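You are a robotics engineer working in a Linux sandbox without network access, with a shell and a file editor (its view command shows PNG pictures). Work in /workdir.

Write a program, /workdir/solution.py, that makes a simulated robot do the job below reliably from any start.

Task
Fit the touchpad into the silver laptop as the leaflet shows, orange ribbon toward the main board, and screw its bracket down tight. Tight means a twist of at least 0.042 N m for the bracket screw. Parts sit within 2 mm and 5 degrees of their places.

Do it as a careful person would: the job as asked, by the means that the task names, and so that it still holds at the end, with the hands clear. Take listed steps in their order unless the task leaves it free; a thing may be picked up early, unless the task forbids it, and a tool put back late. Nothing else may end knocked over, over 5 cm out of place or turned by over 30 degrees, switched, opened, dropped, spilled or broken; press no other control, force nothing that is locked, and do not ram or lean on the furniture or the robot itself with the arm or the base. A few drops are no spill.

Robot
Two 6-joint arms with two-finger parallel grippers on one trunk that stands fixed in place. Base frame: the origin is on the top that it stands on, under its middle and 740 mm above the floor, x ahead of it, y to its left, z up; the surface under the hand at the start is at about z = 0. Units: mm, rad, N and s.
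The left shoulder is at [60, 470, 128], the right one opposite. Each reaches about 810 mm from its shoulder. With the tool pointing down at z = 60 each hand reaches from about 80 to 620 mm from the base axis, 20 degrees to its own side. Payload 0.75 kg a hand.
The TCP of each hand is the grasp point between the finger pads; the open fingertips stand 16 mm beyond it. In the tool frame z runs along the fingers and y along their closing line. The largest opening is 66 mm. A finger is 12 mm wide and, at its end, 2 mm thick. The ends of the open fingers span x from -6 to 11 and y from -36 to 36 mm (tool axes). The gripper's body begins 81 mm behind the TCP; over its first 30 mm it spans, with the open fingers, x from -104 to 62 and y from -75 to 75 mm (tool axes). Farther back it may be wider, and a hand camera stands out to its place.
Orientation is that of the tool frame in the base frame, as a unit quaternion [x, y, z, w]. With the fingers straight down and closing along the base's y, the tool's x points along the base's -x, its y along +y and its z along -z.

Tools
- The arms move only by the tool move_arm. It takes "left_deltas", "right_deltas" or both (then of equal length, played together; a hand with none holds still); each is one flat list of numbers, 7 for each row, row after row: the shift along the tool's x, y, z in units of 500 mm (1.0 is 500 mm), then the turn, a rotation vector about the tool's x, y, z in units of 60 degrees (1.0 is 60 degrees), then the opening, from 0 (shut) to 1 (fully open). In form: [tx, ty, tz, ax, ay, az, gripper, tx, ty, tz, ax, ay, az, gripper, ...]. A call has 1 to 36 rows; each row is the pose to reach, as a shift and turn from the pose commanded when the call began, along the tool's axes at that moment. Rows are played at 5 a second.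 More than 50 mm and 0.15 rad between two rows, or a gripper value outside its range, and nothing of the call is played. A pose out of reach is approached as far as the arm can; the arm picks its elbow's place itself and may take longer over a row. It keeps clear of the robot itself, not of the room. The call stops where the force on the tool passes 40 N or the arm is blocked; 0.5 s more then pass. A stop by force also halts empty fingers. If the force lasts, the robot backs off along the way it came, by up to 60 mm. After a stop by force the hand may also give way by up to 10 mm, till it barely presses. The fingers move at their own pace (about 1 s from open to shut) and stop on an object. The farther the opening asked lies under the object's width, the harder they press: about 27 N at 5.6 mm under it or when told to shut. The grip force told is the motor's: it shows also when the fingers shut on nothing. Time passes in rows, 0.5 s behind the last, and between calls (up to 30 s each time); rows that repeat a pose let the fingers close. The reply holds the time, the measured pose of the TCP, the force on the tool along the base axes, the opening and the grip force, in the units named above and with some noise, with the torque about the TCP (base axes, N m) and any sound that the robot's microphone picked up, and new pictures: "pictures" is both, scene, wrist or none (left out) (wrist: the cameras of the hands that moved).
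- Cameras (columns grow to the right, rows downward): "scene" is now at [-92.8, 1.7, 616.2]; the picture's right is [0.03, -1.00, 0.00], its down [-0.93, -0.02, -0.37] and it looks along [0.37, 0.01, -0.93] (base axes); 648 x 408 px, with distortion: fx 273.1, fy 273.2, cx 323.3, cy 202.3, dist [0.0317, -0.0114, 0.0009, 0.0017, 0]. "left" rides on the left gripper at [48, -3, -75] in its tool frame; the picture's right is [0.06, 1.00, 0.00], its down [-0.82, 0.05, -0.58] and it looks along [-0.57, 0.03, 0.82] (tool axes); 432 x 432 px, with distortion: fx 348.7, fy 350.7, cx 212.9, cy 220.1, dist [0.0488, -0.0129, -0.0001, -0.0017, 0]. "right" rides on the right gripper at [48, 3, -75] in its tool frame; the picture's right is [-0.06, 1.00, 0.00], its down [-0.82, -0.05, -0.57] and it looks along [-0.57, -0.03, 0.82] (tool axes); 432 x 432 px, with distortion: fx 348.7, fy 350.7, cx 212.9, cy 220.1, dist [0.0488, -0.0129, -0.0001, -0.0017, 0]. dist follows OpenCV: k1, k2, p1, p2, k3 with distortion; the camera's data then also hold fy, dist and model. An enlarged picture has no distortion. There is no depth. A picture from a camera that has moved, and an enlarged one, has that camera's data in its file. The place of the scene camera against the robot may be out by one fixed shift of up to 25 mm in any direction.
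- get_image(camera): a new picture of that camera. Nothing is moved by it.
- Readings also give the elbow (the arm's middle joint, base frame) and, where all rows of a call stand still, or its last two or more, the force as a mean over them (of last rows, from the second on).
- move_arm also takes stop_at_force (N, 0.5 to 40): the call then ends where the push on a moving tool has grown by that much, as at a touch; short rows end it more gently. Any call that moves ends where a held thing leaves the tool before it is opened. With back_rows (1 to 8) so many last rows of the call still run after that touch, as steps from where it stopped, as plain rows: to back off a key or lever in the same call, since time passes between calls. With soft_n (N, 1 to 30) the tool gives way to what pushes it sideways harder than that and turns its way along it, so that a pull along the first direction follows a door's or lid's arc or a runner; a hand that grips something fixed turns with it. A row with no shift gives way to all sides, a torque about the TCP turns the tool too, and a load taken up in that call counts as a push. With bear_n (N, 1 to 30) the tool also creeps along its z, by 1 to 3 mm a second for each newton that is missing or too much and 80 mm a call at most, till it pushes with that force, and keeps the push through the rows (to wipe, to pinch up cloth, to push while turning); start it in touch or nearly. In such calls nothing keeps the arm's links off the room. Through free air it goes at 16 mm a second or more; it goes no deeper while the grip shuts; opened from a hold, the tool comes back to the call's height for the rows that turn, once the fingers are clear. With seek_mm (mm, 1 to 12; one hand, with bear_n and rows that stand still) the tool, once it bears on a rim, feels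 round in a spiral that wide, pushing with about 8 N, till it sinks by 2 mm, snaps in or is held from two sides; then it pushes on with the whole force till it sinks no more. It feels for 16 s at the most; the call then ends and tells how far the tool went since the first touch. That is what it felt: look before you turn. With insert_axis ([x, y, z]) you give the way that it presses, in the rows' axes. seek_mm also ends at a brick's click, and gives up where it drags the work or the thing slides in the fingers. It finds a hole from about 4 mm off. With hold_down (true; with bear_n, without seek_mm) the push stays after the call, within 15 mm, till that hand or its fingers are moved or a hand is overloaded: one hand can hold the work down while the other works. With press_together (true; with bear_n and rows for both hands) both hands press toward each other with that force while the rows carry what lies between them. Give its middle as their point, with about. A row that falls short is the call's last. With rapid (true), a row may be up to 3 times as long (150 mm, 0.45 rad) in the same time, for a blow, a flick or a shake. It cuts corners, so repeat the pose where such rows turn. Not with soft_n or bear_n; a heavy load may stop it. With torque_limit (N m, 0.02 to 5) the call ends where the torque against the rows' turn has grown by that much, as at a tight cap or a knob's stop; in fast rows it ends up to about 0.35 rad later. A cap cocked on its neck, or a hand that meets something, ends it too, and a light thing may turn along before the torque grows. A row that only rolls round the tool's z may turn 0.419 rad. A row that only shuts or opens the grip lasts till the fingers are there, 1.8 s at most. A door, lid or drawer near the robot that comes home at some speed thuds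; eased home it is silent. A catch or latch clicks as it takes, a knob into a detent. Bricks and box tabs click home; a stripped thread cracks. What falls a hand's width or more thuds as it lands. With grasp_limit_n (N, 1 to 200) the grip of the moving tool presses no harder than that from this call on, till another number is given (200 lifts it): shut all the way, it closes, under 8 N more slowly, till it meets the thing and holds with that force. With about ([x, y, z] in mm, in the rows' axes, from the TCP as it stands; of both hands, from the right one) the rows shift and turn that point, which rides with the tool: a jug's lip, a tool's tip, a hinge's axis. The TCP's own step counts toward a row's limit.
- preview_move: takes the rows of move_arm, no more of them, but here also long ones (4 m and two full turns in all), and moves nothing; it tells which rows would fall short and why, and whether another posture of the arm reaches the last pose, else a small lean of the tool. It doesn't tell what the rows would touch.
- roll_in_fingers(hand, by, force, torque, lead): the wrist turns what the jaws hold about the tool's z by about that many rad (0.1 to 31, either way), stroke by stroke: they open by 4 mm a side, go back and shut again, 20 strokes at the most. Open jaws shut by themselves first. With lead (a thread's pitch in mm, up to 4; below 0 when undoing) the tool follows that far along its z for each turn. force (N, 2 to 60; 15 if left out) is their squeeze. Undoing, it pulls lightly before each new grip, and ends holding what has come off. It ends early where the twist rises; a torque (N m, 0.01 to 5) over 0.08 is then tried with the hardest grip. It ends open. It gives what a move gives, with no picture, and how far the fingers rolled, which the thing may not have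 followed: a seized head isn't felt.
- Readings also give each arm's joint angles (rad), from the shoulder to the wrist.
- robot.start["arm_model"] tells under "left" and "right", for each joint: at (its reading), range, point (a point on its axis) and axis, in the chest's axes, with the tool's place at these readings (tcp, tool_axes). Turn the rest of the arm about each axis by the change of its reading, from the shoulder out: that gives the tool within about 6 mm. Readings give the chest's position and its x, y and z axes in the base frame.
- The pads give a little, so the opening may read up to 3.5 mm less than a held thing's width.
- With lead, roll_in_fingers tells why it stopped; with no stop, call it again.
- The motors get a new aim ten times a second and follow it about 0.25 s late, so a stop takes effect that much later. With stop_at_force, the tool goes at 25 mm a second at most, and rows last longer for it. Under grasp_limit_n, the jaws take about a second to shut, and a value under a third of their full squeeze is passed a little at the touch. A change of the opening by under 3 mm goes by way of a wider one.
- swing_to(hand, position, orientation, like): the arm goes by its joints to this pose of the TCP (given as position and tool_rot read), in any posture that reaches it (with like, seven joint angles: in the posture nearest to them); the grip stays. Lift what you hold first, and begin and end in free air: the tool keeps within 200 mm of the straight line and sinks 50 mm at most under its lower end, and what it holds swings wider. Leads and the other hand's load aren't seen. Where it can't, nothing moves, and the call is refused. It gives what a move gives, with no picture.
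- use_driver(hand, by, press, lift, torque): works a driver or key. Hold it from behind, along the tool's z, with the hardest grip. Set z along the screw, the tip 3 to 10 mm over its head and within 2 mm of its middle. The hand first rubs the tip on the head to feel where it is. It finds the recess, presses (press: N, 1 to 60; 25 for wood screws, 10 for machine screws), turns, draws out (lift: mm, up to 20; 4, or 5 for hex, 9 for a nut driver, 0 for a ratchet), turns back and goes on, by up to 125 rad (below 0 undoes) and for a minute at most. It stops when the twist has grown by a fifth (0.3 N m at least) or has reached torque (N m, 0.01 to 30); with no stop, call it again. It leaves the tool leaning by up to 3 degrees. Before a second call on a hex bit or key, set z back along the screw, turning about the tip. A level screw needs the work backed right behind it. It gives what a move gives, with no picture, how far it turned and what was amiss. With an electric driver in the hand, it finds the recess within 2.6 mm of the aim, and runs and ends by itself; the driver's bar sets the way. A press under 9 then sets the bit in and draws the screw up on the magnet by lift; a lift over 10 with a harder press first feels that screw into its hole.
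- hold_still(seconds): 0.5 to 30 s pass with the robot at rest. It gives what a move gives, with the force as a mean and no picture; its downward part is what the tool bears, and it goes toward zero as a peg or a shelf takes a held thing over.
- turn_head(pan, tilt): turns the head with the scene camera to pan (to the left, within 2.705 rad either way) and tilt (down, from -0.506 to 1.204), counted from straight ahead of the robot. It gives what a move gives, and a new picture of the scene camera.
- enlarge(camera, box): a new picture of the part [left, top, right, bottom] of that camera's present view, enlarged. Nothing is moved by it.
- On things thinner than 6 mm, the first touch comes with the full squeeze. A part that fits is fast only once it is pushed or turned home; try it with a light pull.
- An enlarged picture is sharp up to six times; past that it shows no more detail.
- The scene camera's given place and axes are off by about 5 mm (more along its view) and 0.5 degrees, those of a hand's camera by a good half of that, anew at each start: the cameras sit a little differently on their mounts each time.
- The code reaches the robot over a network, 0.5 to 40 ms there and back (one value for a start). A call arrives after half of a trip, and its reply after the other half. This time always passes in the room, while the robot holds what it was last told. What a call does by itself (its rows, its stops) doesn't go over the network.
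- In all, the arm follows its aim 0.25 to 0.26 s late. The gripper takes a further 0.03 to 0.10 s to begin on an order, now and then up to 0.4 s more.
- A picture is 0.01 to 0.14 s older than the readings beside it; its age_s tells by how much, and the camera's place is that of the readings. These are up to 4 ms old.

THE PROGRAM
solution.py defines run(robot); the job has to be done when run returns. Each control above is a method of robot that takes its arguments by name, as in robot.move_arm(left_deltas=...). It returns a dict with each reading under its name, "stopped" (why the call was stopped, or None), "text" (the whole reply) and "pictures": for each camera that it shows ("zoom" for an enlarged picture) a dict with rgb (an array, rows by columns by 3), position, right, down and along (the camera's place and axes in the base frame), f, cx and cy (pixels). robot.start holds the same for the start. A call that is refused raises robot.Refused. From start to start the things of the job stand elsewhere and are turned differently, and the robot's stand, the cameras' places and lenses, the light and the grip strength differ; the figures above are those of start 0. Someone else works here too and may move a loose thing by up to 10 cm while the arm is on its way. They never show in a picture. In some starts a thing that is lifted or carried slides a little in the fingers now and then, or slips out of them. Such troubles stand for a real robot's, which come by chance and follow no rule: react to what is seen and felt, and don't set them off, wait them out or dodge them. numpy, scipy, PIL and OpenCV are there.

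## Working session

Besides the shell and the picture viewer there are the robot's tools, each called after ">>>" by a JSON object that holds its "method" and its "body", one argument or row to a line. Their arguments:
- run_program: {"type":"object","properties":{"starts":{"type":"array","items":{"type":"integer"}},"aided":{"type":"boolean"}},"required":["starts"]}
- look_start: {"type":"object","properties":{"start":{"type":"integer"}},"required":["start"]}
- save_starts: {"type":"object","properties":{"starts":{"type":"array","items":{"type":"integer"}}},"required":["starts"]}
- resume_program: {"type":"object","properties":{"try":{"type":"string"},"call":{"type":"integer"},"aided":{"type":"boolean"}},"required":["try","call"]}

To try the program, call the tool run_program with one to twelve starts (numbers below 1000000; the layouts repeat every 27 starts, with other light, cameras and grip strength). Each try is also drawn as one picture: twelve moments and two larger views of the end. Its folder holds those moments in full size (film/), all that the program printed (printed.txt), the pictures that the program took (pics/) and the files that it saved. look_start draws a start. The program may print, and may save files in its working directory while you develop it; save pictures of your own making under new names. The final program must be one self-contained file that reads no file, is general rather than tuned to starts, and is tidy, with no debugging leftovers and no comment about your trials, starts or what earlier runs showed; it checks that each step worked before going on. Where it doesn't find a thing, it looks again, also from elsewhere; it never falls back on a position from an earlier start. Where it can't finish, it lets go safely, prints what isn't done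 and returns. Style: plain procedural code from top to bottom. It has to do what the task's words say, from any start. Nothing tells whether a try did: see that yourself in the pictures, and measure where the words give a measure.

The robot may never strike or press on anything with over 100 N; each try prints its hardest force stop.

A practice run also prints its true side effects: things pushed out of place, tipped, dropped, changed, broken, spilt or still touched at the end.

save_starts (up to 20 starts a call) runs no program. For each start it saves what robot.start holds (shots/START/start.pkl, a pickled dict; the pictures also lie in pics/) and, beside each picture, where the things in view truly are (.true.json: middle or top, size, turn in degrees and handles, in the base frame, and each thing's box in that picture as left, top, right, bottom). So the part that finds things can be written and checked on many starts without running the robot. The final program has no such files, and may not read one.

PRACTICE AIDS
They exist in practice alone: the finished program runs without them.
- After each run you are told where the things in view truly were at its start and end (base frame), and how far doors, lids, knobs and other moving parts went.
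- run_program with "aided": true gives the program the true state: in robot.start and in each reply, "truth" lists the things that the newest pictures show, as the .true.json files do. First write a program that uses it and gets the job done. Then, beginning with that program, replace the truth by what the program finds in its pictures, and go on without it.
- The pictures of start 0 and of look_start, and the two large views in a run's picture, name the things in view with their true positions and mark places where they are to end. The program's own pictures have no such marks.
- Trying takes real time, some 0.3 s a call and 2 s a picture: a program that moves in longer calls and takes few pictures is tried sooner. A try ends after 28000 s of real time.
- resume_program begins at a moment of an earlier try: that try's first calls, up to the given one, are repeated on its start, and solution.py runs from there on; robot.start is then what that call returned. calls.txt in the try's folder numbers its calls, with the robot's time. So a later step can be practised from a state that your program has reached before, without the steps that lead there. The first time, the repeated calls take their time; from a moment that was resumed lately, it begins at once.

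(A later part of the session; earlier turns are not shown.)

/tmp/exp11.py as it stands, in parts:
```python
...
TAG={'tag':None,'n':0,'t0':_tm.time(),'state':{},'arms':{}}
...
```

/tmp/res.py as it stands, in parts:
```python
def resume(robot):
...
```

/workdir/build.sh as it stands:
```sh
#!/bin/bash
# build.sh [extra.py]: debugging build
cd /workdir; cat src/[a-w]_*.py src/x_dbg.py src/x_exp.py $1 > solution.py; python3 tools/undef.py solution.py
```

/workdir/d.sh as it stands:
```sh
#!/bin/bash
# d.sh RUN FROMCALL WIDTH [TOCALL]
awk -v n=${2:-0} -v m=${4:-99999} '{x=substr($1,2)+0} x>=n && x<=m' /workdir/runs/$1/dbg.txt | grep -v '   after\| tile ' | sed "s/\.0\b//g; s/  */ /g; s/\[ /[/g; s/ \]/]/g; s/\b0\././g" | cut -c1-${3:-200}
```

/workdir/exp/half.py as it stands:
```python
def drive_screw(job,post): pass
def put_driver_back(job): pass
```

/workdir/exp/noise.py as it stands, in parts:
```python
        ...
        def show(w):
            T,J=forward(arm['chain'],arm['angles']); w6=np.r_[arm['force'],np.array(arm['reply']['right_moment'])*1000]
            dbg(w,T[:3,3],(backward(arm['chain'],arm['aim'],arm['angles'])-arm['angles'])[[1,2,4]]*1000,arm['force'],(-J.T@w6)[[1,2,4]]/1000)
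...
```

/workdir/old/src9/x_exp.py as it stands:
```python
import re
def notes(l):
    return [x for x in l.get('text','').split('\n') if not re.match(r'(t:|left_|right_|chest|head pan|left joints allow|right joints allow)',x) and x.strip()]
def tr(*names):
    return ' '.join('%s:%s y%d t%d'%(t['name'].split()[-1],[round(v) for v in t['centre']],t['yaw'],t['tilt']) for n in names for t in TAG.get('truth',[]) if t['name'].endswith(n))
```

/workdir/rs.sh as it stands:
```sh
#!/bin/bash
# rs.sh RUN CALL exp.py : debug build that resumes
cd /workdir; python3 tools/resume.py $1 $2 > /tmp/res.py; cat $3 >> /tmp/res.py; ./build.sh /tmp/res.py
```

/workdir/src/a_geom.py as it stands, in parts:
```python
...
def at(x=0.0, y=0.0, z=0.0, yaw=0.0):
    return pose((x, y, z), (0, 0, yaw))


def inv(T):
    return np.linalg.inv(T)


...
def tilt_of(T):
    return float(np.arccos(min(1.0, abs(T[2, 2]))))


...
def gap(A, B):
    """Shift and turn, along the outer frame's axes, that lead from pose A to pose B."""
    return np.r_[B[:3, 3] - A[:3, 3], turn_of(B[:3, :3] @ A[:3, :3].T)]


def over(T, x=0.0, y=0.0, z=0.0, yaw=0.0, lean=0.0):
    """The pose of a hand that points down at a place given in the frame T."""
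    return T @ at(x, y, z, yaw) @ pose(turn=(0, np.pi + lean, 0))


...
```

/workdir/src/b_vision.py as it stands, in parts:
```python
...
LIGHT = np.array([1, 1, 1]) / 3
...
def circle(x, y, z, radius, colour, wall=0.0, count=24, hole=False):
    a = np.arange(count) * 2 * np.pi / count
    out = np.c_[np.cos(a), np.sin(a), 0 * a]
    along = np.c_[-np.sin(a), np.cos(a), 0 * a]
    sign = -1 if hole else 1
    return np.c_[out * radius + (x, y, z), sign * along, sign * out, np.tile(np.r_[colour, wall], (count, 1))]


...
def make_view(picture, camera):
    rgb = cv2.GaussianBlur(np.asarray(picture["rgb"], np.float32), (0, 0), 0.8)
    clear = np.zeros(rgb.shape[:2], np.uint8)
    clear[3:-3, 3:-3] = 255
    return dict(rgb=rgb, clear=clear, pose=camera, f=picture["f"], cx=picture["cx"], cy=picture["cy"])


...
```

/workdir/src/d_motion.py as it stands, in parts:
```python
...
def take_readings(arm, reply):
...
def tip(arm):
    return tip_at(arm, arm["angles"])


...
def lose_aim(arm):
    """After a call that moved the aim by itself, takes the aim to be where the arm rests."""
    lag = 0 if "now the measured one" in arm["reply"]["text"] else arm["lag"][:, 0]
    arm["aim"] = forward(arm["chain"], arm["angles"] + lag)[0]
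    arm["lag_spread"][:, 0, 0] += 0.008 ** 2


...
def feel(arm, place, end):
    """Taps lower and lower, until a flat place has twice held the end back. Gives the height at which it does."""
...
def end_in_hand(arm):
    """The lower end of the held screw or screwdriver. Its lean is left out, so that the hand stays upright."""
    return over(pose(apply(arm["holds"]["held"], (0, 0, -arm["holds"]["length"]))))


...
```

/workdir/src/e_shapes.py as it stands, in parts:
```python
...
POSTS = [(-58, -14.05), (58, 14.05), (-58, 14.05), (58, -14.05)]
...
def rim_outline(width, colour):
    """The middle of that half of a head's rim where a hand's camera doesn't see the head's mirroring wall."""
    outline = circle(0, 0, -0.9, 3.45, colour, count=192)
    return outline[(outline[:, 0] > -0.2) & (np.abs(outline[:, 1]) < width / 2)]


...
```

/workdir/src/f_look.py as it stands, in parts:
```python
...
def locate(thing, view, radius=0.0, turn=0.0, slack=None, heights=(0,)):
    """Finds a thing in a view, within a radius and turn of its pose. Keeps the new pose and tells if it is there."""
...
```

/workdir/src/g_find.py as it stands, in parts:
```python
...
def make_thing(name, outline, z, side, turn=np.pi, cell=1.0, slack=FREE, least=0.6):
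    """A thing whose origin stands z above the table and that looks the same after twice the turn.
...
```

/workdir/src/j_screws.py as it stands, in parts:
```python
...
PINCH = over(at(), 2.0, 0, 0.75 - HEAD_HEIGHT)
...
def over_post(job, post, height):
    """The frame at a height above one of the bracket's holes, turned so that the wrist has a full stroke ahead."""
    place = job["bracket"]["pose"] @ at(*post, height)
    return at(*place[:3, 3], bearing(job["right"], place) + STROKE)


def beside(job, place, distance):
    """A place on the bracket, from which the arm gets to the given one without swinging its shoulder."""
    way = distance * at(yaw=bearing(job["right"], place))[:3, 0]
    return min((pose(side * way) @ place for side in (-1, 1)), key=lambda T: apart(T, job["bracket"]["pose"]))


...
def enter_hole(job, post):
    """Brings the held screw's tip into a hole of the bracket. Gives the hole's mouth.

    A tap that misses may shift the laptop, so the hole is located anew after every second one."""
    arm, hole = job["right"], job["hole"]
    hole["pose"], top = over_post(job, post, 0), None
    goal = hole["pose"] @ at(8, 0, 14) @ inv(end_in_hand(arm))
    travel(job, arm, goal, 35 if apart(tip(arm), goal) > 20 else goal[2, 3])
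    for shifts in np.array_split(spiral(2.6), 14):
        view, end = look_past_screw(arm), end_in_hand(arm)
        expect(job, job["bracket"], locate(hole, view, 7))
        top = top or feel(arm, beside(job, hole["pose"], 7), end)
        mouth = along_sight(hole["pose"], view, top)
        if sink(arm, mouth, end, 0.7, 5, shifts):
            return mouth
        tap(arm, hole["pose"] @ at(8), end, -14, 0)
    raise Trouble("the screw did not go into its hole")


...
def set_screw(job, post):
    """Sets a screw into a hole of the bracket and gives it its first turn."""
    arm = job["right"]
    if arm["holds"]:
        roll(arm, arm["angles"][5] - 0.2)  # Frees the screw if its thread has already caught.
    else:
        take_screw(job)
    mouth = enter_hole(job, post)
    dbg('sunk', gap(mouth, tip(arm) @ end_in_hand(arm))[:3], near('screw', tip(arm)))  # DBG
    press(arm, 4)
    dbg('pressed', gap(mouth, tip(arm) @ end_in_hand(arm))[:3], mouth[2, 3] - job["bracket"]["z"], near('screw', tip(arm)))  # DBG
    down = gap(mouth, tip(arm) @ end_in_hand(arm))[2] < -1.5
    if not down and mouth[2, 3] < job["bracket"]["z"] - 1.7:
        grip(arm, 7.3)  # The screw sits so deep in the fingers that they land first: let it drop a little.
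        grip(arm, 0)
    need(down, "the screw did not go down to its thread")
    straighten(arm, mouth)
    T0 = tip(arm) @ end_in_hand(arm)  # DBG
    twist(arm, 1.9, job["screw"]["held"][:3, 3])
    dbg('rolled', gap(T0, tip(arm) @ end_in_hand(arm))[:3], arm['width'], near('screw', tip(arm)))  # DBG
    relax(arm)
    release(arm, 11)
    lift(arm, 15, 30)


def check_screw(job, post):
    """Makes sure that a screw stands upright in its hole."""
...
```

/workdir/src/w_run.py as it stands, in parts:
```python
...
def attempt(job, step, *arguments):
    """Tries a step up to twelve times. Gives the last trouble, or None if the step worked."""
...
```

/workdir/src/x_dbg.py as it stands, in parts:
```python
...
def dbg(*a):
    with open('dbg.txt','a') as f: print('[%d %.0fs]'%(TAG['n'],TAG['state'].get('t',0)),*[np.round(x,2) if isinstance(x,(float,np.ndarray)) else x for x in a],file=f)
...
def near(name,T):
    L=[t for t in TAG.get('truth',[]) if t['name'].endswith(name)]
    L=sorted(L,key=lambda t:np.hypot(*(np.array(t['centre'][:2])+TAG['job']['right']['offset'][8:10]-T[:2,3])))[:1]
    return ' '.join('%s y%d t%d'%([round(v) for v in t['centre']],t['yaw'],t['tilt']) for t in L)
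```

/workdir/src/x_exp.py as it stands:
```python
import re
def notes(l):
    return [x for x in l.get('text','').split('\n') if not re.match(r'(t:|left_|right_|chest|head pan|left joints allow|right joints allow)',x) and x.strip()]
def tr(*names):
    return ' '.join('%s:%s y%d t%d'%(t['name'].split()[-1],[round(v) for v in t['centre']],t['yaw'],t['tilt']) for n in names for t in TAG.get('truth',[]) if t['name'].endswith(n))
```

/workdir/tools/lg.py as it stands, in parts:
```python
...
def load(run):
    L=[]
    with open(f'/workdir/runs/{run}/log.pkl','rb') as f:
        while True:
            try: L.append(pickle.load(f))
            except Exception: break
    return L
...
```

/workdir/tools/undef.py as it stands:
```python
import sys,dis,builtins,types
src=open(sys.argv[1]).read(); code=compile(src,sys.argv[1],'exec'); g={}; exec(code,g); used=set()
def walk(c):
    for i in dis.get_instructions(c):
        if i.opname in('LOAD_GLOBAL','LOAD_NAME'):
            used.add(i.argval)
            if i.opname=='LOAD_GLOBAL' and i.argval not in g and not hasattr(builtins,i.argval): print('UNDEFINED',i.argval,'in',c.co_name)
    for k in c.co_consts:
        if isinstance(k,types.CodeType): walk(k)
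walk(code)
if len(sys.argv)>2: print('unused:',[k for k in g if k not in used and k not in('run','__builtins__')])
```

View /tmp/a.png

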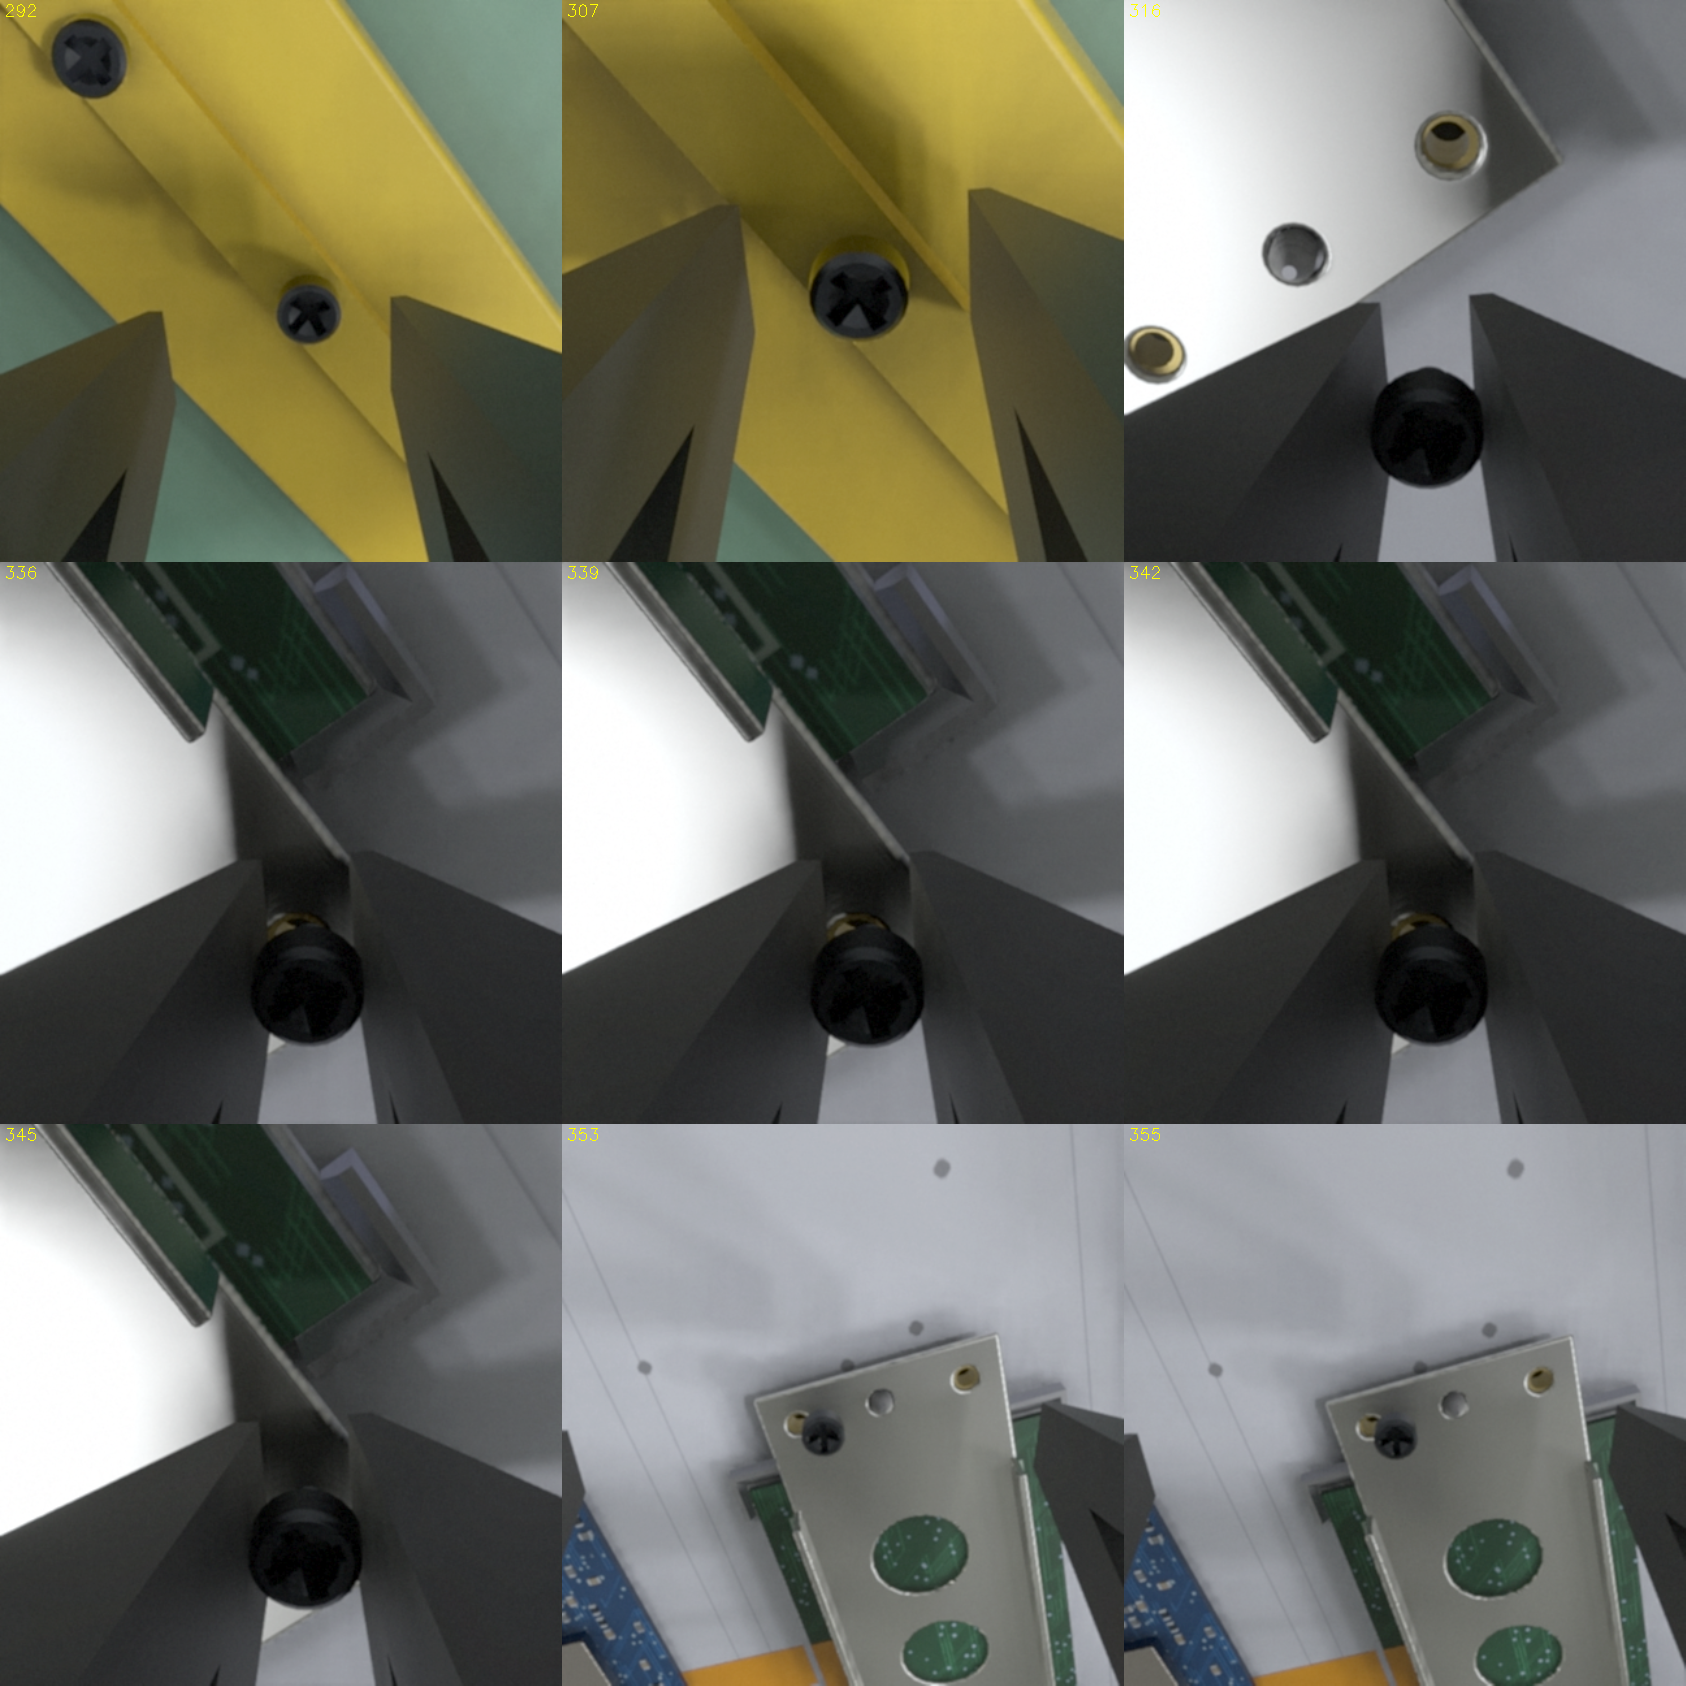

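```bash
cd /workdir; ./build.sh exp/half.py; python3 - <<'E'
import glob,re,numpy as np
R=[]
for d in sorted(glob.glob('/workdir/runs/06[68]_*')+glob.glob('/workdir/runs/07[34]_*')+glob.glob('/workdir/runs/08[12]_*')):
    cur=None
    for l in open(d+'/dbg.txt'):
        v=[float(x) for x in re.findall(r'-?\d+\.\d*',l)]
        if 'STEP set screw' in l: cur=dict(d=d[14:],held=[],taps=0,n=l.split()[0][1:],lean=0)
        if cur is None: continue
        if '] held' in l: cur['held'].append(v[0])
        if ' tap ' in l and cur['held']: cur['taps']+=1
        if 'LEAN' in l: cur['lean']+=1
        if '] sunk' in l: cur['sunk']=v[:3]
        if '] pressed' in l: cur['pr']=v[:4]; cur['tr']=l.split(']')[-2].split('[')[-1]+l.split(']')[-1].strip()
        if '] rolled' in l: cur['ro']=v[:3]
        if 'STARTED' in l: cur['st']=v[:2]; R.append(cur); cur=None
print(len(R))
P=np.array([r['pr'] for r in R]); O=np.array([r['ro'] for r in R]); H=np.array([r['held'][0] for r in R])
q=[0,1,5,50,95,99,100]
for n,x in (('held',H),('pr xy',np.hypot(*P[:,:2].T)),('pr z',P[:,2]),('top',P[:,3]),('ro xy',np.hypot(*O[:,:2].T)),('ro z',O[:,2]),('end xy',np.hypot(*(O[:,:2]+P[:,:2]).T)),('end z',O[:,2]+P[:,2]),('taps',[r['taps'] for r in R]),('st',[np.hypot(*r['st']) for r in R])): print(n,np.percentile(x,q).round(2))
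for r in R:
    if abs(r['held'][0]-2)>1.5 or r['lean'] or np.hypot(*r['pr'][:2])>2 or np.hypot(*(np.array(r['pr'][:2])+r['ro'][:2]))>2: print(r)
E
```

```text
257
held [-0.28  0.61  0.94  1.77  2.67  2.88  3.22]
pr xy [0.07 0.1  0.16 0.5  1.06 1.64 3.56]
pr z [-3.53 -2.79 -2.42 -2.1  -1.84 -1.71 -1.66]
top [-2.06 -1.87 -1.24 -0.22  0.79  1.55  2.61]
ro xy [0.33 0.46 0.78 1.3  1.84 2.09 2.77]
ro z [-2.34 -1.9  -1.53 -1.1  -0.55 -0.2  -0.08]
end xy [0.03 0.14 0.43 1.06 1.71 2.27 3.63]
end z [-5.87 -4.14 -3.73 -3.23 -2.64 -2.25 -2.06]
taps [ 4.  4.  4.  5.  8. 10. 17.]
st [0.01 0.04 0.11 0.36 0.85 1.   1.09]
{'d': '066_start46', 'held': [2.18, 0.64], 'taps': 6, 'n': '373', 'lean': 0, 'sunk': [0.37, 0.5, -2.16], 'pr': [0.38, 0.59, -2.36, -2.06], 'tr': '125, -28, 17y65 t0', 'ro': [1.67, -0.07, -1.22], 'st': [-0.08, -0.48]}
{'d': '066_start51', 'held': [2.26, 1.83], 'taps': 7, 'n': '234', 'lean': 0, 'sunk': [0.31, -0.52, -2.22], 'pr': [0.31, -0.49, -2.28, -1.33], 'tr': '153, 87, 17y63 t0', 'ro': [1.81, 0.44, -0.36], 'st': [-0.02, 0.1]}
{'d': '068_start47', 'held': [0.19, -0.11], 'taps': 4, 'n': '197', 'lean': 0, 'sunk': [-0.26, 0.22, -1.83], 'pr': [-0.24, 0.3, -2.15, 0.46], 'tr': '153, -28, 17y80 t0', 'ro': [0.86, 0.38, -1.08], 'st': [-0.3, 0.47]}
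{'d': '068_start61', 'held': [1.23, -0.32], 'taps': 7, 'n': '285', 'lean': 0, 'sunk': [0.57, -4.08, -1.69], 'pr': [0.81, -3.47, -2.82, -1.07], 'tr': '125, -34, 17y46 t0', 'ro': [1.54, 0.7, -0.32], 'st': [0.04, 0.19]}
{'d': '073_start63', 'held': [1.82, 1.34], 'taps': 5, 'n': '144', 'lean': 0, 'sunk': [0.3, 0.09, -1.76], 'pr': [0.3, 0.09, -1.86, 0.27], 'tr': '125, 88, 17y100 t0', 'ro': [1.78, 0.32, -1.2], 'st': [-0.12, 0.92]}
{'d': '074_start75', 'held': [0.82, -0.14], 'taps': 6, 'n': '356', 'lean': 0, 'sunk': [-0.3, -0.42, -2.22], 'pr': [-0.18, -0.08, -3.16, -1.28], 'tr': '125, -29, 17y99 t0', 'ro': [2.45, 1.01, -0.08], 'st': [0.34, 0.3]}
{'d': '074_start77', 'held': [1.61, 1.17], 'taps': 4, 'n': '145', 'lean': 0, 'sunk': [0.64, -0.02, -1.95], 'pr': [0.77, 0.13, -2.04, 0.26], 'tr': '125, 88, 17y78 t0', 'ro': [1.07, 0.66, -1.12], 'st': [-0.17, 0.59]}
{'d': '082_start92', 'held': [-0.28, -0.45], 'taps': 5, 'n': '201', 'lean': 0, 'sunk': [-0.56, 0.25, -1.89], 'pr': [-0.54, 0.31, -2.02, 0.96], 'tr': '153, -29, 17y86 t0', 'ro': [0.46, 0.05, -0.27], 'st': [-0.15, 0.27]}
{'d': '082_start97', 'held': [1.23, 0.49, -0.2], 'taps': 17, 'n': '273', 'lean': 0, 'sunk': [-0.28, -0.26, -1.89], 'pr': [-0.28, -0.11, -2.01, -2.03], 'tr': '151, 85, 17y76 t0', 'ro': [2.61, 0.92, -0.27], 'st': [-0.3, 0.3]}
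```

>>> {"method": "run_program", "body": {
  "starts": [111],
  "aided": true
}}

```text
start 111: the program ran to its end; ended at 436 s after 354 calls; force stops 0; side effects: none; picture: runs/084_start111/film.png
truly, at the start (base frame, mm): green touchpad middle [266.0, 362.0, 14.0], turned -85.0 degrees; touchpad bracket middle [176.0, 359.0, 16.0], turned -90.0 degrees; small screwdriver middle [326.0, -292.0, 76.0], turned -93.0 degrees; leaflet middle [496.0, -5.0, 133.0], turned -94.0 degrees; screwdriver stand middle [326.0, -292.0, 23.0], turned -93.0 degrees; silver laptop middle [208.0, 30.0, 10.0], turned -90.0 degrees; duct tape middle [530.0, -390.0, 24.0], turned -90.0 degrees; screw rack middle [87.0, -260.0, 7.0], turned -62.0 degrees; parts board middle [221.0, 361.0, 6.0], turned -88.0 degrees; mug middle [520.0, 430.0, 48.0], turned 60.0 degrees; blue drive carton middle [250.0, -560.0, 9.0], turned -95.0 degrees
truly, at the end (base frame, mm): green touchpad middle [139.0, 29.0, 11.0], turned -90.0 degrees; touchpad bracket middle [139.0, 29.0, 18.0], turned -90.0 degrees; bracket screw middle [153.0, -29.0, 17.0], turned -169.0 degrees; bracket screw middle [125.0, -29.0, 17.0], turned -156.0 degrees; small screwdriver middle [326.0, -292.0, 76.0], turned -93.0 degrees; screwdriver stand middle [326.0, -292.0, 23.0], turned -93.0 degrees; parts board middle [221.0, 361.0, 6.0], turned -88.0 degrees; screw rack middle [88.0, -259.0, 7.0], turned -62.0 degrees; mug middle [520.0, 430.0, 48.0], turned 60.0 degrees; duct tape middle [530.0, -390.0, 24.0], turned -90.0 degrees; blue drive carton middle [250.0, -560.0, 9.0], turned -95.0 degrees; silver laptop middle [208.0, 29.0, 10.0], turned -90.0 degrees; leaflet middle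 [496.0, -5.0, 133.0], turned -94.0 degrees; green memory carton middle [110.0, -570.0, 9.0], turned -86.0 degrees
truly, parts that move: flat brown box left side turns from 90 (shut) to 0 (open) degrees: 0 at the start, 0 to 0 on the way, 0 at the end; flat brown box left back ear turns from 90 (shut) to 0 (open) degrees: 0 at the start, 0 to 0 on the way, 0 at the end
The touchpad and its bracket are in, and the four screws are tight.
```

```bash
cd /workdir; cat tools/resume.py; cat runs/083_start111/pics/316_zoom.json; ./d.sh 084_start111 170 170 250; python3 - <<'E'
from tools.vz import *
import json
L=load('084_start111'); A=L[-1]['arms']['right']
S=[]
for f in sorted(glob.glob('runs/083_start111/pics/*_zoom.png')):
    n=int(f[-12:-9])
    if n in (316,336,342,345) or 240<n<275:
        j=json.load(open(f[:-3]+'json')); p=dict(j,rgb=cv2.imread(f)[:,:,::-1]); 
        v=make_view(p,over(at())@A['mount'])
        th=make_thing('screw',rim_outline(4,-LIGHT),0,-1,0,.3); th['pose']=over(at())@inv(PINCH)
        ok=locate(th,v,slack=[4,.01,.01,.001,.001,.001]) or locate(th,v,4,slack=[4,.01,.01,.001,.001,.001])
        print(n,ok,(inv(over(at()))@th['pose'])[:3,3],j['f'])
        S.append(dict(n=n,name='s',view=v,items=[(np.vstack([circle(0,0,-.9,3.45,LIGHT,count=60),circle(0,0,-3.8,3.45,LIGHT,count=30),circle(0,0,-8.2,1.4,LIGHT,count=20)]),th['pose'])]))
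show(S,4,1.1,gamma=.5)
E
```

```text
import sys,base64,zlib
sys.path.insert(0,'/workdir')
from tools.lg import *
L=load(sys.argv[1]); n=int(sys.argv[2])
i=[k for k,l in enumerate(L) if l['n']==n][-1]
nx=L[min(i+1,len(L)-1)]
st=L[0].get('first') or {k:v for k,v in L[0].items() if k not in('truth','arms','state','holds')}
st=dict(st,pictures={c:dict(p,rgb=np.zeros(p['rgb'].shape,'u1')) for c,p in st['pictures'].items()})
outl={}
for l in L[:i+2]: outl.update(l.get('outl',{}))
blob=base64.b64encode(zlib.compress(pickle.dumps((st,nx['arms'],nx['holds'],nx['job'],L[i]['state'],outl)))).decode()
print(f'''
def resume(robot):
    import base64,zlib
    st,arms,holds,things,state,outl=_pk.loads(zlib.decompress(base64.b64decode("{blob}")))
    TAG['n']={n}; TAG['first']=st; TAG['state']=dict(state)
    robot=Spy(robot); robot.start=st
    job=make_job(robot); TAG['job']=job
    for k,t in things.items():
        if isinstance(t,dict) and k in job: job[k].update(t)
        else: job[k]=t
    for k,o in outl.items(): job[k]['outline']=o
    for h,a in arms.items():
        job[h].update(a,reply=dict(state,text='',stopped=None))
        job[h]['holds']=next((t for t in job.values() if isinstance(t,dict) and holds[h] and t.get('name')==holds[h]),None)
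    return job
''')
{"position": [178.2, -4.6, 126.0], "right": [0.76, -0.6474, -0.0571], "down": [-0.4931, -0.6316, 0.5984], "along": [-0.4234, -0.4265, -0.7992], "f": 1189.3, "cx": 264.5, "cy": 467.1, "age_s": 0.036}[171 150s] DETOUR 0 [73.72 -212.09 25.03] [131. 80.27 34.08]
[179 162s] locate screw 1 .57 [-.08 -.15 . . . -.] @ [131.16 80.78 34.59]
[179 162s] locate screw .83 .57 [-.08 -.15 . . . -.] @ [131.16 80.78 34.59]
[179 162s] held [1.91 . -2.72] [122, 82, 32] y94 t1
[179 162s] locate hole .75 1 [-.88 -1.71 -.01 . -. -.] @ [134.63 87.34 14.59]
[180 165s] tap -4 [-.59 -1.76 5.29] -.9 .76
[181 167s] tap -4 [-.03 .65 3.5] -.3 1.12
[182 170s] tap 1 [.08 1.28 -.11] -1.1 .46
[183 172s] tap 1.71 [-.11 -.04 -1.38] -.6 .25
[184 175s] tap 2.98 [-.03 .28 -1.36] 1.3 .23
[185 177s] tap 2.96 [.1 .07 -1.36] .8 .33
[186 180s] tap 1.9 [.2 -.1 -1.72] .5 .23
[186 180s] sunk [.2 -.1 -1.72] [125, 88, 17] y93 t0
[187 181s] pressed [.2 -.03 -1.74] -1.37 [125, 88, 17] y93 t0
[189 182s] locate screw 1 1 [-.16 -.31 . . .01 -.] @ [134.4 86.65 19.7]
[189 182s] held [1.56 -. -2.72] [125, 88, 17] y93 t0
[190 190s] rolled [1.73 .5 -1.05] 5.7 [125, 88, 17] y-165 t0
[193 193s] STEP check screw 1 179
[196 199s] locate bracket .27 .96 [-.04 -1.53 -.17 -.19 -.07 .33] @ [149.05 29.41 14.43]
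[196 199s] locate screw's head .73 .9 [.09 .43 -.01 . -. -.] @ [135.21 87.87 20.29]
[196 199s] STARTED [.09 .43] [125, 88, 17] y-165 t0
[196 199s] STEP set screw 2 183
[197 199s] grasp screw rack [88.08 -240.98 13.94] .06 0
[205 207s] locate screw rack .52 .99 [.68 -.97 .75 -.01 -.07 -.28] @ [95.94 -258.16 8.79]
[208 209s] locate screw rack .27 1 [-.3 .93 -1. -.02 .04 .08] @ [95.64 -257.22 7.8]
[208 209s] locate screw's head .69 1 [. -.01 -. -. . .] @ [88.27 -243. 16.73]
[209 212s] tap -4 [.31 1.62 4.05] 3.8 .18
[210 214s] tap 1 [1.97 -.57 .06] 6.1 .33
[211 217s] tap 1.54 [.58 -.6 .] 10.9 .24
[213 221s] tap -1.5 [-.64 -.21 1.48] 3.8 .13
[221 226s] locate screw .83 1 [. .35 -.02 -. -. .] @ [88.29 -242.59 16.59]
[222 227s] pinch 5.7 [.11 -.21 -.26] t0 [80, -246, 15] y-62 t0
[228 237s] locate screw 1 1 [-.22 -.33 . . .01 -.] @ [157.27 -35.34 38.15]
[228 237s] held [1.5 -. -2.78] [148, -36, 36] y93 t1
[228 237s] locate hole .78 .75 [-.43 .95 -.01 . -. -.] @ [162.56 -27.67 14.59]
[229 240s] tap -4 [-1.44 -.08 4.89] 2.9 .25
[230 242s] tap -4 [.31 -.36 4.43] 3 .35
[231 245s] tap 1 [.51 .23 -1.07] 3.5 .18
[232 248s] tap 2.67 [.42 -.2 -1.36] 8.4 .26
[233 250s] tap 2.96 [.07 -.11 -1.29] 9.9 .08
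[234 252s] tap 1.9 [-. -.13 -2.1] 6.8 .24
[234 252s] sunk [-. -.13 -2.1] [153, -28, 17] y90 t0
[235 254s] pressed [-.02 -.07 -2.19] -1.3 [153, -28, 17] y90 t0
[237 254s] locate screw 1 .97 [-.02 -.03 . . . -.] @ [162.23 -28.06 19.31]
[237 254s] held [1.46 -.01 -2.79] [153, -28, 17] y90 t0
[238 262s] rolled [1.07 .61 -.6] 5.3 [153, -28, 17] y-169 t0
[241 265s] SHORT LIFT 15 5.79
[242 266s] STEP check screw 2 255
[245 272s] locate bracket .35 .94 [-.31 1.23 -.02 .24 .01 .1] @ [148.75 30.64 14.58]
[245 272s] locate screw's head .75 .97 [.08 .05 -.01 . . -.] @ [162.86 -27.31 20.29]
[245 272s] STARTED [.08 .05] [153, -28, 17] y-169 t0
[245 272s] STEP set screw 3 260
[246 272s] grasp screw rack [103.5 -269.6 13.43] .06 0
250 False [ 2.    0.   -3.05] 1086.6
262 False [ 2.    0.   -3.05] 1198.4
272 True [ 1.649 -0.004 -3.05 ] 1189.3
316 True [-0.413 -0.301 -3.05 ] 1189.3
336 True [-0.382 -0.298 -3.05 ] 1188.6
342 True [-0.381 -0.298 -3.05 ] 1188.6
345 True [-0.405 -0.301 -3.05 ] 1198.4
```

View /tmp/a.png

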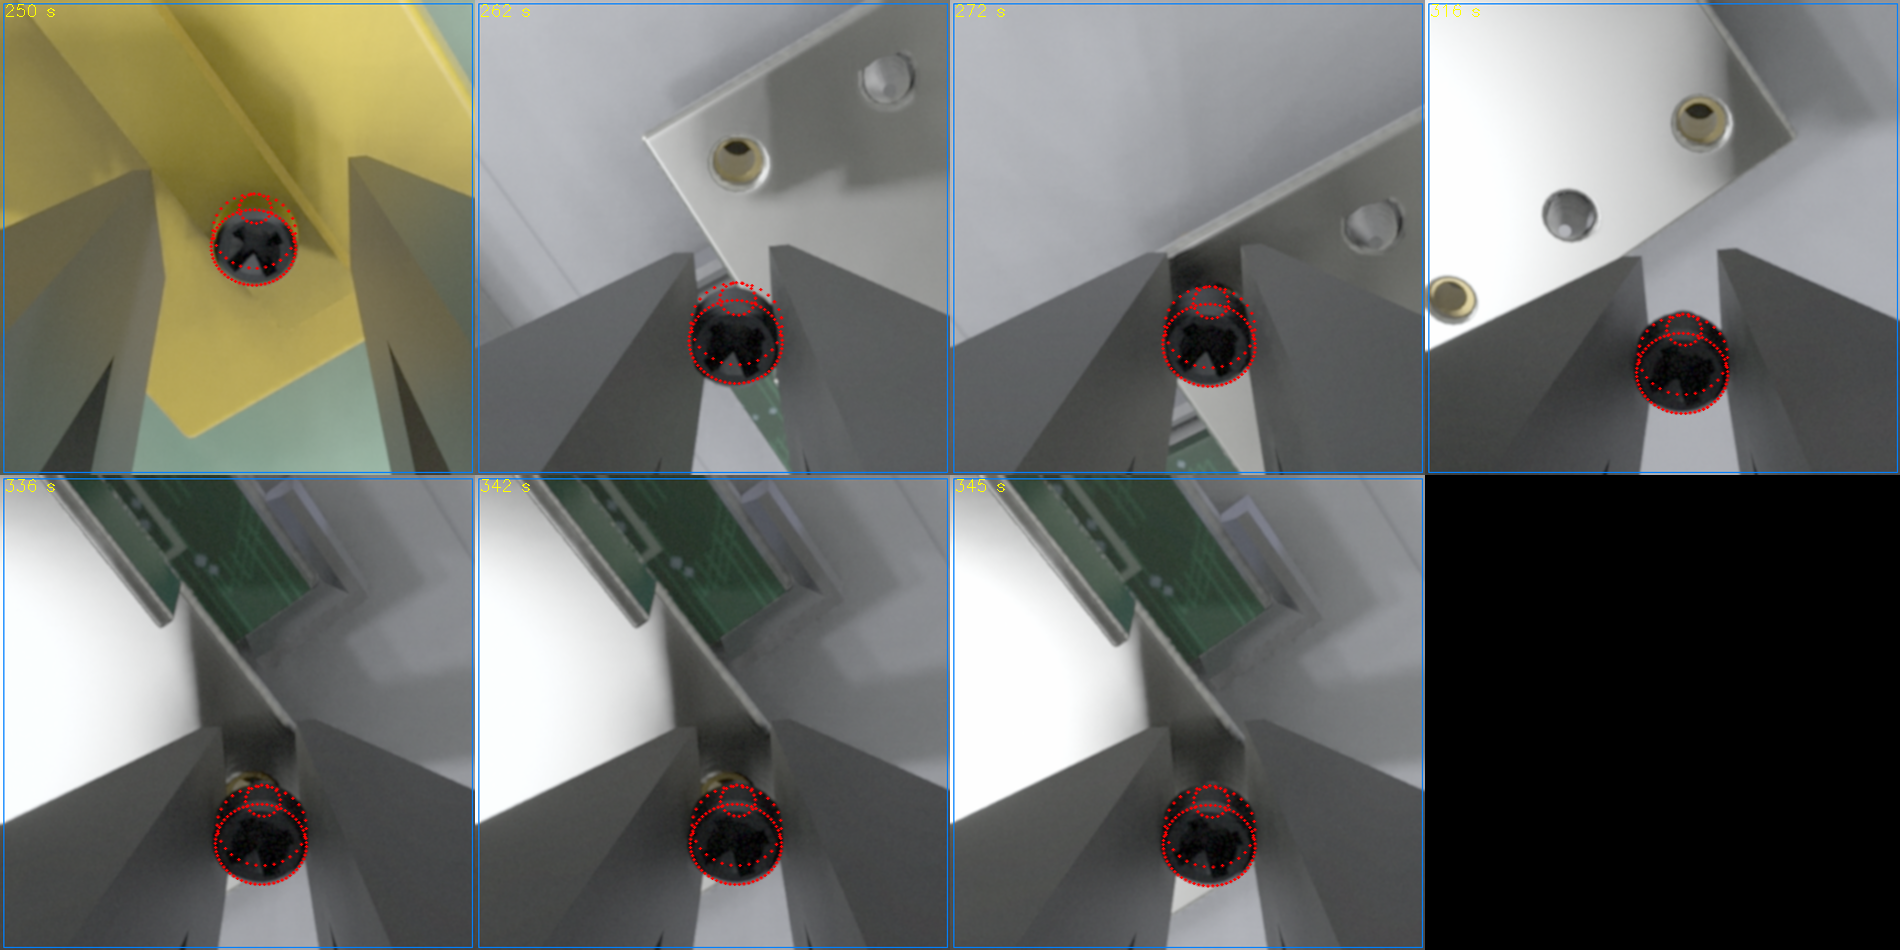

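```bash
cd /workdir; cat > exp/r111.py <<'E'
def run(robot):
    st=robot.start
    job=resume(robot); arm=job['right']
    TAG['truth']=st.get('truth',[])
    take_readings(arm,dict(st,text='',stopped=None)); lose_aim(arm)
    job['screw']['held']=inv(PINCH)
    dbg('AT',tip(arm)[:3,3],tilt_of(tip(arm))*57.3,arm['force'],near('screw',tip(arm)),over_post(job,POSTS[1],0)[:3,3])
    print(attempt(job,set_screw,POSTS[1]))
    try: check_screw(job,POSTS[1])
    except Trouble as t: print(t)
E
./rs.sh 084_start111 227 exp/r111.py
```

```text
(no output)
```

>>> {"method": "resume_program", "body": {
  "try": "083_start111",
  "call": 284,
  "aided": true
}}

```text
start 111: the program ran to its end; ended at 337 s after 37 calls; force stops 0; side effects: none; picture: runs/085_start111/film.png
truly, at the start (base frame, mm): green touchpad middle [266.0, 362.0, 14.0], turned -85.0 degrees; touchpad bracket middle [176.0, 359.0, 16.0], turned -90.0 degrees; small screwdriver middle [326.0, -292.0, 76.0], turned -93.0 degrees; leaflet middle [496.0, -5.0, 133.0], turned -94.0 degrees; screwdriver stand middle [326.0, -292.0, 23.0], turned -93.0 degrees; silver laptop middle [208.0, 30.0, 10.0], turned -90.0 degrees; duct tape middle [530.0, -390.0, 24.0], turned -90.0 degrees; screw rack middle [87.0, -260.0, 7.0], turned -62.0 degrees; parts board middle [221.0, 361.0, 6.0], turned -88.0 degrees; mug middle [520.0, 430.0, 48.0], turned 60.0 degrees; blue drive carton middle [250.0, -560.0, 9.0], turned -95.0 degrees
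truly, at the end (base frame, mm): green touchpad middle [139.0, 29.0, 11.0], turned -90.0 degrees; touchpad bracket middle [139.0, 30.0, 18.0], turned -90.0 degrees; bracket screw middle [125.0, 88.0, 17.0], turned -170.0 degrees; bracket screw middle [151.0, -54.0, 12.0], turned 93.0 degrees; silver laptop middle [208.0, 30.0, 10.0], turned -90.0 degrees; screw rack middle [87.0, -259.0, 7.0], turned -63.0 degrees; parts board middle [221.0, 361.0, 6.0], turned -88.0 degrees; screwdriver stand middle [326.0, -292.0, 23.0], turned -93.0 degrees; small screwdriver middle [326.0, -292.0, 76.0], turned -93.0 degrees; leaflet middle [496.0, -5.0, 133.0], turned -94.0 degrees; mug middle [520.0, 430.0, 48.0], turned 60.0 degrees
None
a screw does not stand upright in its hole
```

```bash
cd /workdir; ./d.sh $(ls runs | tail -1) 0 170
```

```text
[227 282s] AT [155.07 -36.68 33.1] .5 [1.7 2.9 2.6] [147, -35, 37] y76 t1 [162.99 -28.62 14.6]
[231 285s] locate screw 1 .22 [-.5 -.79 . . . -.] @ [158.25 -36.84 35.48]
[231 285s] locate screw .9 1 [-1.55 -1.87 . . . -.] @ [157.2 -37.92 35.49]
[231 285s] held [-.41 -.3 -3.05] [149, -37, 37] y75 t1
[231 285s] locate hole .78 .85 [-.16 1.19 -. -. -. -.] @ [162.82 -27.43 14.6]
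[232 288s] tap -4 [-.78 -.55 4.78] 3.3 .08
[233 290s] tap -4 [-.3 -.59 3.97] 3 .08
[234 293s] tap 1 [-.19 -.28 -1.52] 3.3 .1
[235 295s] tap 3.12 [.55 2.25 1.3] 11 .76
[236 298s] tap .3 [.05 -1.63 -.22] 3.8 .09
[237 300s] tap 1.82 [-.12 -1.28 -2.35] 3.8 .03
[238 303s] tap 3.95 [-.1 -.11 -4.15] 3.6 .23
[239 305s] tap 5.75 [-.06 .31 -4.85] 7.2 .04
[240 308s] tap 6.45 [.75 3.61 1.39] 13.3 1.14
[241 310s] tap 1.9 [-.2 -2.23 -1.65] 3.7 .35
[241 310s] sunk [-.2 -2.23 -1.65] [155, -28, 24] y75 t1
[242 312s] pressed [-.46 -3.25 -6.03] 1.39 [155, -29, 19] y75 t1
[244 312s] locate screw 1 1 [.01 .02 -. -. -. .] @ [162.72 -30.21 18.02]
[244 312s] held [-.39 -.3 -3.05] [155, -29, 19] y75 t1
[244 312s] TROUBLE LEAN -2.87 [-.44 -3.22 -6.17] [155, -29, 19] y75 t1
[247 314s] locate screw 1 .95 [. . -. -. -. .] @ [162.73 -30.21 18.02]
[247 314s] held [-.38 -.3 -3.05] [155, -29, 19] y75 t1
[247 314s] TROUBLE LEAN -2.87 [-.44 -3.22 -6.17] [155, -29, 19] y75 t1
[250 316s] locate screw 1 .95 [. . -. -. -. .] @ [162.95 -29.42 17.78]
[250 316s] held [-.38 -.3 -3.05] [155, -28, 19] y76 t1
[250 316s] TROUBLE LEAN -2.08 [-.18 -2.41 -6.41] [155, -28, 19] y76 t1
[253 317s] locate screw 1 1 [-.01 -.01 . -. -. .] @ [162.94 -29.34 17.78]
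[253 317s] held [-.39 -.3 -3.05] [155, -28, 19] y76 t1
[253 317s] TROUBLE LEAN -2.02 [-.19 -2.32 -6.41] [155, -28, 19] y76 t1
[256 319s] locate screw 1 .95 [-. -. . . . .] @ [163.23 -28.45 17.98]
[256 319s] held [-.4 -.3 -3.05] [155, -27, 19] y76 t1
[257 327s] rolled [.04 .02 -.02] 5.7 [151, -28, 19] y170 t1
[260 330s] SHORT LIFT 15 6.38
[264 337s] locate bracket .32 .94 [-.34 1.52 .08 .22 .02 .21] @ [148.71 30.93 14.68]
[264 337s] locate screw's head .3 .28 [-1.07 -4.1 -. . . -.] @ [161.78 -31.15 20.3]
```

>>> {"method": "resume_program", "body": {
  "try": "083_start111",
  "call": 302,
  "aided": true
}}

```text
start 111: the program ran to its end; ended at 413 s after 49 calls; force stops 1, the hardest at 40 N; side effects: none; picture: runs/086_start111/film.png
truly, at the start (base frame, mm): green touchpad middle [266.0, 362.0, 14.0], turned -85.0 degrees; touchpad bracket middle [176.0, 359.0, 16.0], turned -90.0 degrees; small screwdriver middle [326.0, -292.0, 76.0], turned -93.0 degrees; leaflet middle [496.0, -5.0, 133.0], turned -94.0 degrees; screwdriver stand middle [326.0, -292.0, 23.0], turned -93.0 degrees; silver laptop middle [208.0, 30.0, 10.0], turned -90.0 degrees; duct tape middle [530.0, -390.0, 24.0], turned -90.0 degrees; screw rack middle [87.0, -260.0, 7.0], turned -62.0 degrees; parts board middle [221.0, 361.0, 6.0], turned -88.0 degrees; mug middle [520.0, 430.0, 48.0], turned 60.0 degrees; blue drive carton middle [250.0, -560.0, 9.0], turned -95.0 degrees
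truly, at the end (base frame, mm): green touchpad middle [140.0, 35.0, 11.0], turned -90.0 degrees; touchpad bracket middle [140.0, 35.0, 18.0], turned -90.0 degrees; bracket screw middle [126.0, 93.0, 17.0], turned -171.0 degrees; bracket screw middle [143.0, -39.0, 12.0], turned 173.0 degrees; silver laptop middle [209.0, 34.0, 10.0], turned -90.0 degrees; screw rack middle [87.0, -259.0, 7.0], turned -63.0 degrees; parts board middle [221.0, 361.0, 6.0], turned -88.0 degrees; screwdriver stand middle [326.0, -292.0, 23.0], turned -93.0 degrees; small screwdriver middle [326.0, -292.0, 76.0], turned -93.0 degrees; leaflet middle [496.0, -5.0, 133.0], turned -94.0 degrees; mug middle [520.0, 430.0, 48.0], turned 60.0 degrees
Trouble: the arm was stopped as it tapped.
None
a screw does not stand upright in its hole
```

```bash
cd /workdir; ./d.sh $(ls runs | tail -1) 0 170
```

```text
[227 322s] AT [162.1 -29.74 14.87] .89 [.7 1.2 4.6] [154, -28, 19] y76 t1 [162.99 -28.62 14.6]
[233 326s] locate screw 1 .19 [-.54 -.85 . . . -.] @ [157.67 -36.65 35.82]
[233 326s] locate screw .9 1 [-1.55 -1.87 . . . -.] @ [156.67 -37.67 35.82]
[233 326s] held [-.41 -.3 -3.05] [149, -36, 37] y76 t1
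[233 326s] locate hole .79 .88 [-.38 1.34 -.01 . -. -.] @ [162.6 -27.28 14.59]
[234 329s] tap -4 [-2.1 -1.1 6.08] 2.2 .11
[235 332s] tap -4 [.23 1.66 6.17] 3.6 .86
[236 334s] tap -4 [.02 .15 5.25] 2 .4
[237 336s] tap -4 [.98 1.13 4.97] 2.9 .72
[238 339s] tap 1 [.5 .94 1.68] 7.3 .59
[239 342s] tap -.08 [-.05 -1.01 -.36] 3.8 .35
[240 344s] tap 1.96 [.02 -.67 -2.46] 5.2 .35
[241 347s] tap 4.06 [.2 -.8 -4.09] 4.5 .35
[242 349s] tap 5.69 [1.65 2.96 1.24] 15.7 1.13
[243 352s] tap .36 [.06 -.19 -.82] 3.6 .18
[244 354s] tap 2.42 [-.17 -.91 -2.04] 3.2 .15
[245 357s] tap 3.64 [.23 -.96 -4.21] 3.1 .22
[246 359s] tap 5.81 [-.03 .13 -4.93] 7.3 .2
[247 362s] tap 6.53 [-.01 .23 -4.94] 9.6 .09
[248 364s] tap 1.9 [-.14 -.14 -.09] 9.5 .17
[249 367s] tap 1.9 [-.34 -.3 -.18] 11.9 .23
[250 369s] tap -14 [.51 .73 13.57] -3.3 .31
[252 370s] locate screw 1 1 [-.64 -1. -.01 -. -. -.] @ [158.11 -34.11 36.55]
[252 370s] held [-1.6 -.3 -3.05] [150, -33, 38] y76 t2
[252 370s] locate hole .79 .88 [-.3 -.02 -. . -. -.] @ [162.3 -27.3 14.59]
[253 373s] STOP ['stops so far: 1, the hardest at 40 N', 'stopped in row 10 (right hand): the force on the tool passed its limit at 40 N (the readings are from after the 
[253 373s] TROUBLE set_screw the arm was stopped as it tapped
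[259 377s] locate screw 1 1 [-.41 -.64 -. . . .] @ [158.11 -35.37 37.83]
[259 377s] held [-2.36 -.3 -3.05] [150, -33, 39] y87 t4
[259 377s] locate hole .8 .83 [-.4 1.19 -.01 -. -. -.] @ [162.59 -27.43 14.59]
[260 379s] tap -4 [-2.44 .87 2.98] 3.3 .23
[261 382s] tap -4 [.39 -.07 5.27] 3.3 .34
[262 384s] tap -4 [.13 -.17 4.23] 2.5 .23
[263 387s] tap 1 [.19 1.1 1.45] 7.1 .23
[264 390s] tap .15 [.36 -.42 1.76] 8.8 .51
[265 392s] tap -.16 [.02 .21 1.72] 10 .45
[266 395s] tap 1.9 [.17 -.4 -2.12] 3 .44
[266 395s] sunk [.17 -.4 -2.12] [156, -25, 24] y87 t3
[267 396s] pressed [.22 -1.61 -6.01] 1.71 [155, -26, 20] y87 t3
[269 396s] locate screw 1 .97 [.07 .12 -. . . -.] @ [163.19 -28.56 18.31]
[269 396s] held [-2.22 -.3 -3.05] [155, -27, 20] y87 t3
[270 404s] rolled [-6.7 -7.09 -.34] 5.3 [144, -35, 20] y-178 t5
[276 413s] locate bracket .28 .96 [1.43 6.31 .12 .25 .03 -.43] @ [150.48 35.72 14.72]
[276 413s] locate screw's head .3 .34 [-.99 -4.29 -. . . -.] @ [162.99 -26.71 20.3]
```

```bash
cd /workdir; diff -r src old/src9 && echo same; python3 - <<'E'
from tools.ed import *
sub('j_screws.py','top = top or feel(arm, beside(job, hole["pose"], 7), end)','top = top or feel(arm, beside(job, hole["pose"] @ at(1.7), 5.5), end)  # The fingers must clear the flange.',
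'down = gap(mouth, tip(arm) @ end_in_hand(arm))[2] < -1.5','down = -4.2 < gap(mouth, tip(arm) @ end_in_hand(arm))[2] < -1.5')
E
grep -n "def along_sight" -A8 src/*.py; ./rs.sh 084_start111 227 exp/r111.py
```

```text
same
src/a_geom.py:76:def along_sight(T, view, z):
src/a_geom.py-77-    """The pose at height z that looks, from the view, to be at the same place as T."""
src/a_geom.py-78-    ray = T[:3, 3] - view["pose"][:3, 3]
src/a_geom.py-79-    return pose(ray * (z - T[2, 3]) / ray[2]) @ T
src/a_geom.py-80-
src/a_geom.py-81-
src/a_geom.py-82-def apart(A, B):
src/a_geom.py-83-    """The distance between two poses as seen from above."""
src/a_geom.py-84-    return norm((B - A)[:2, 3])
```

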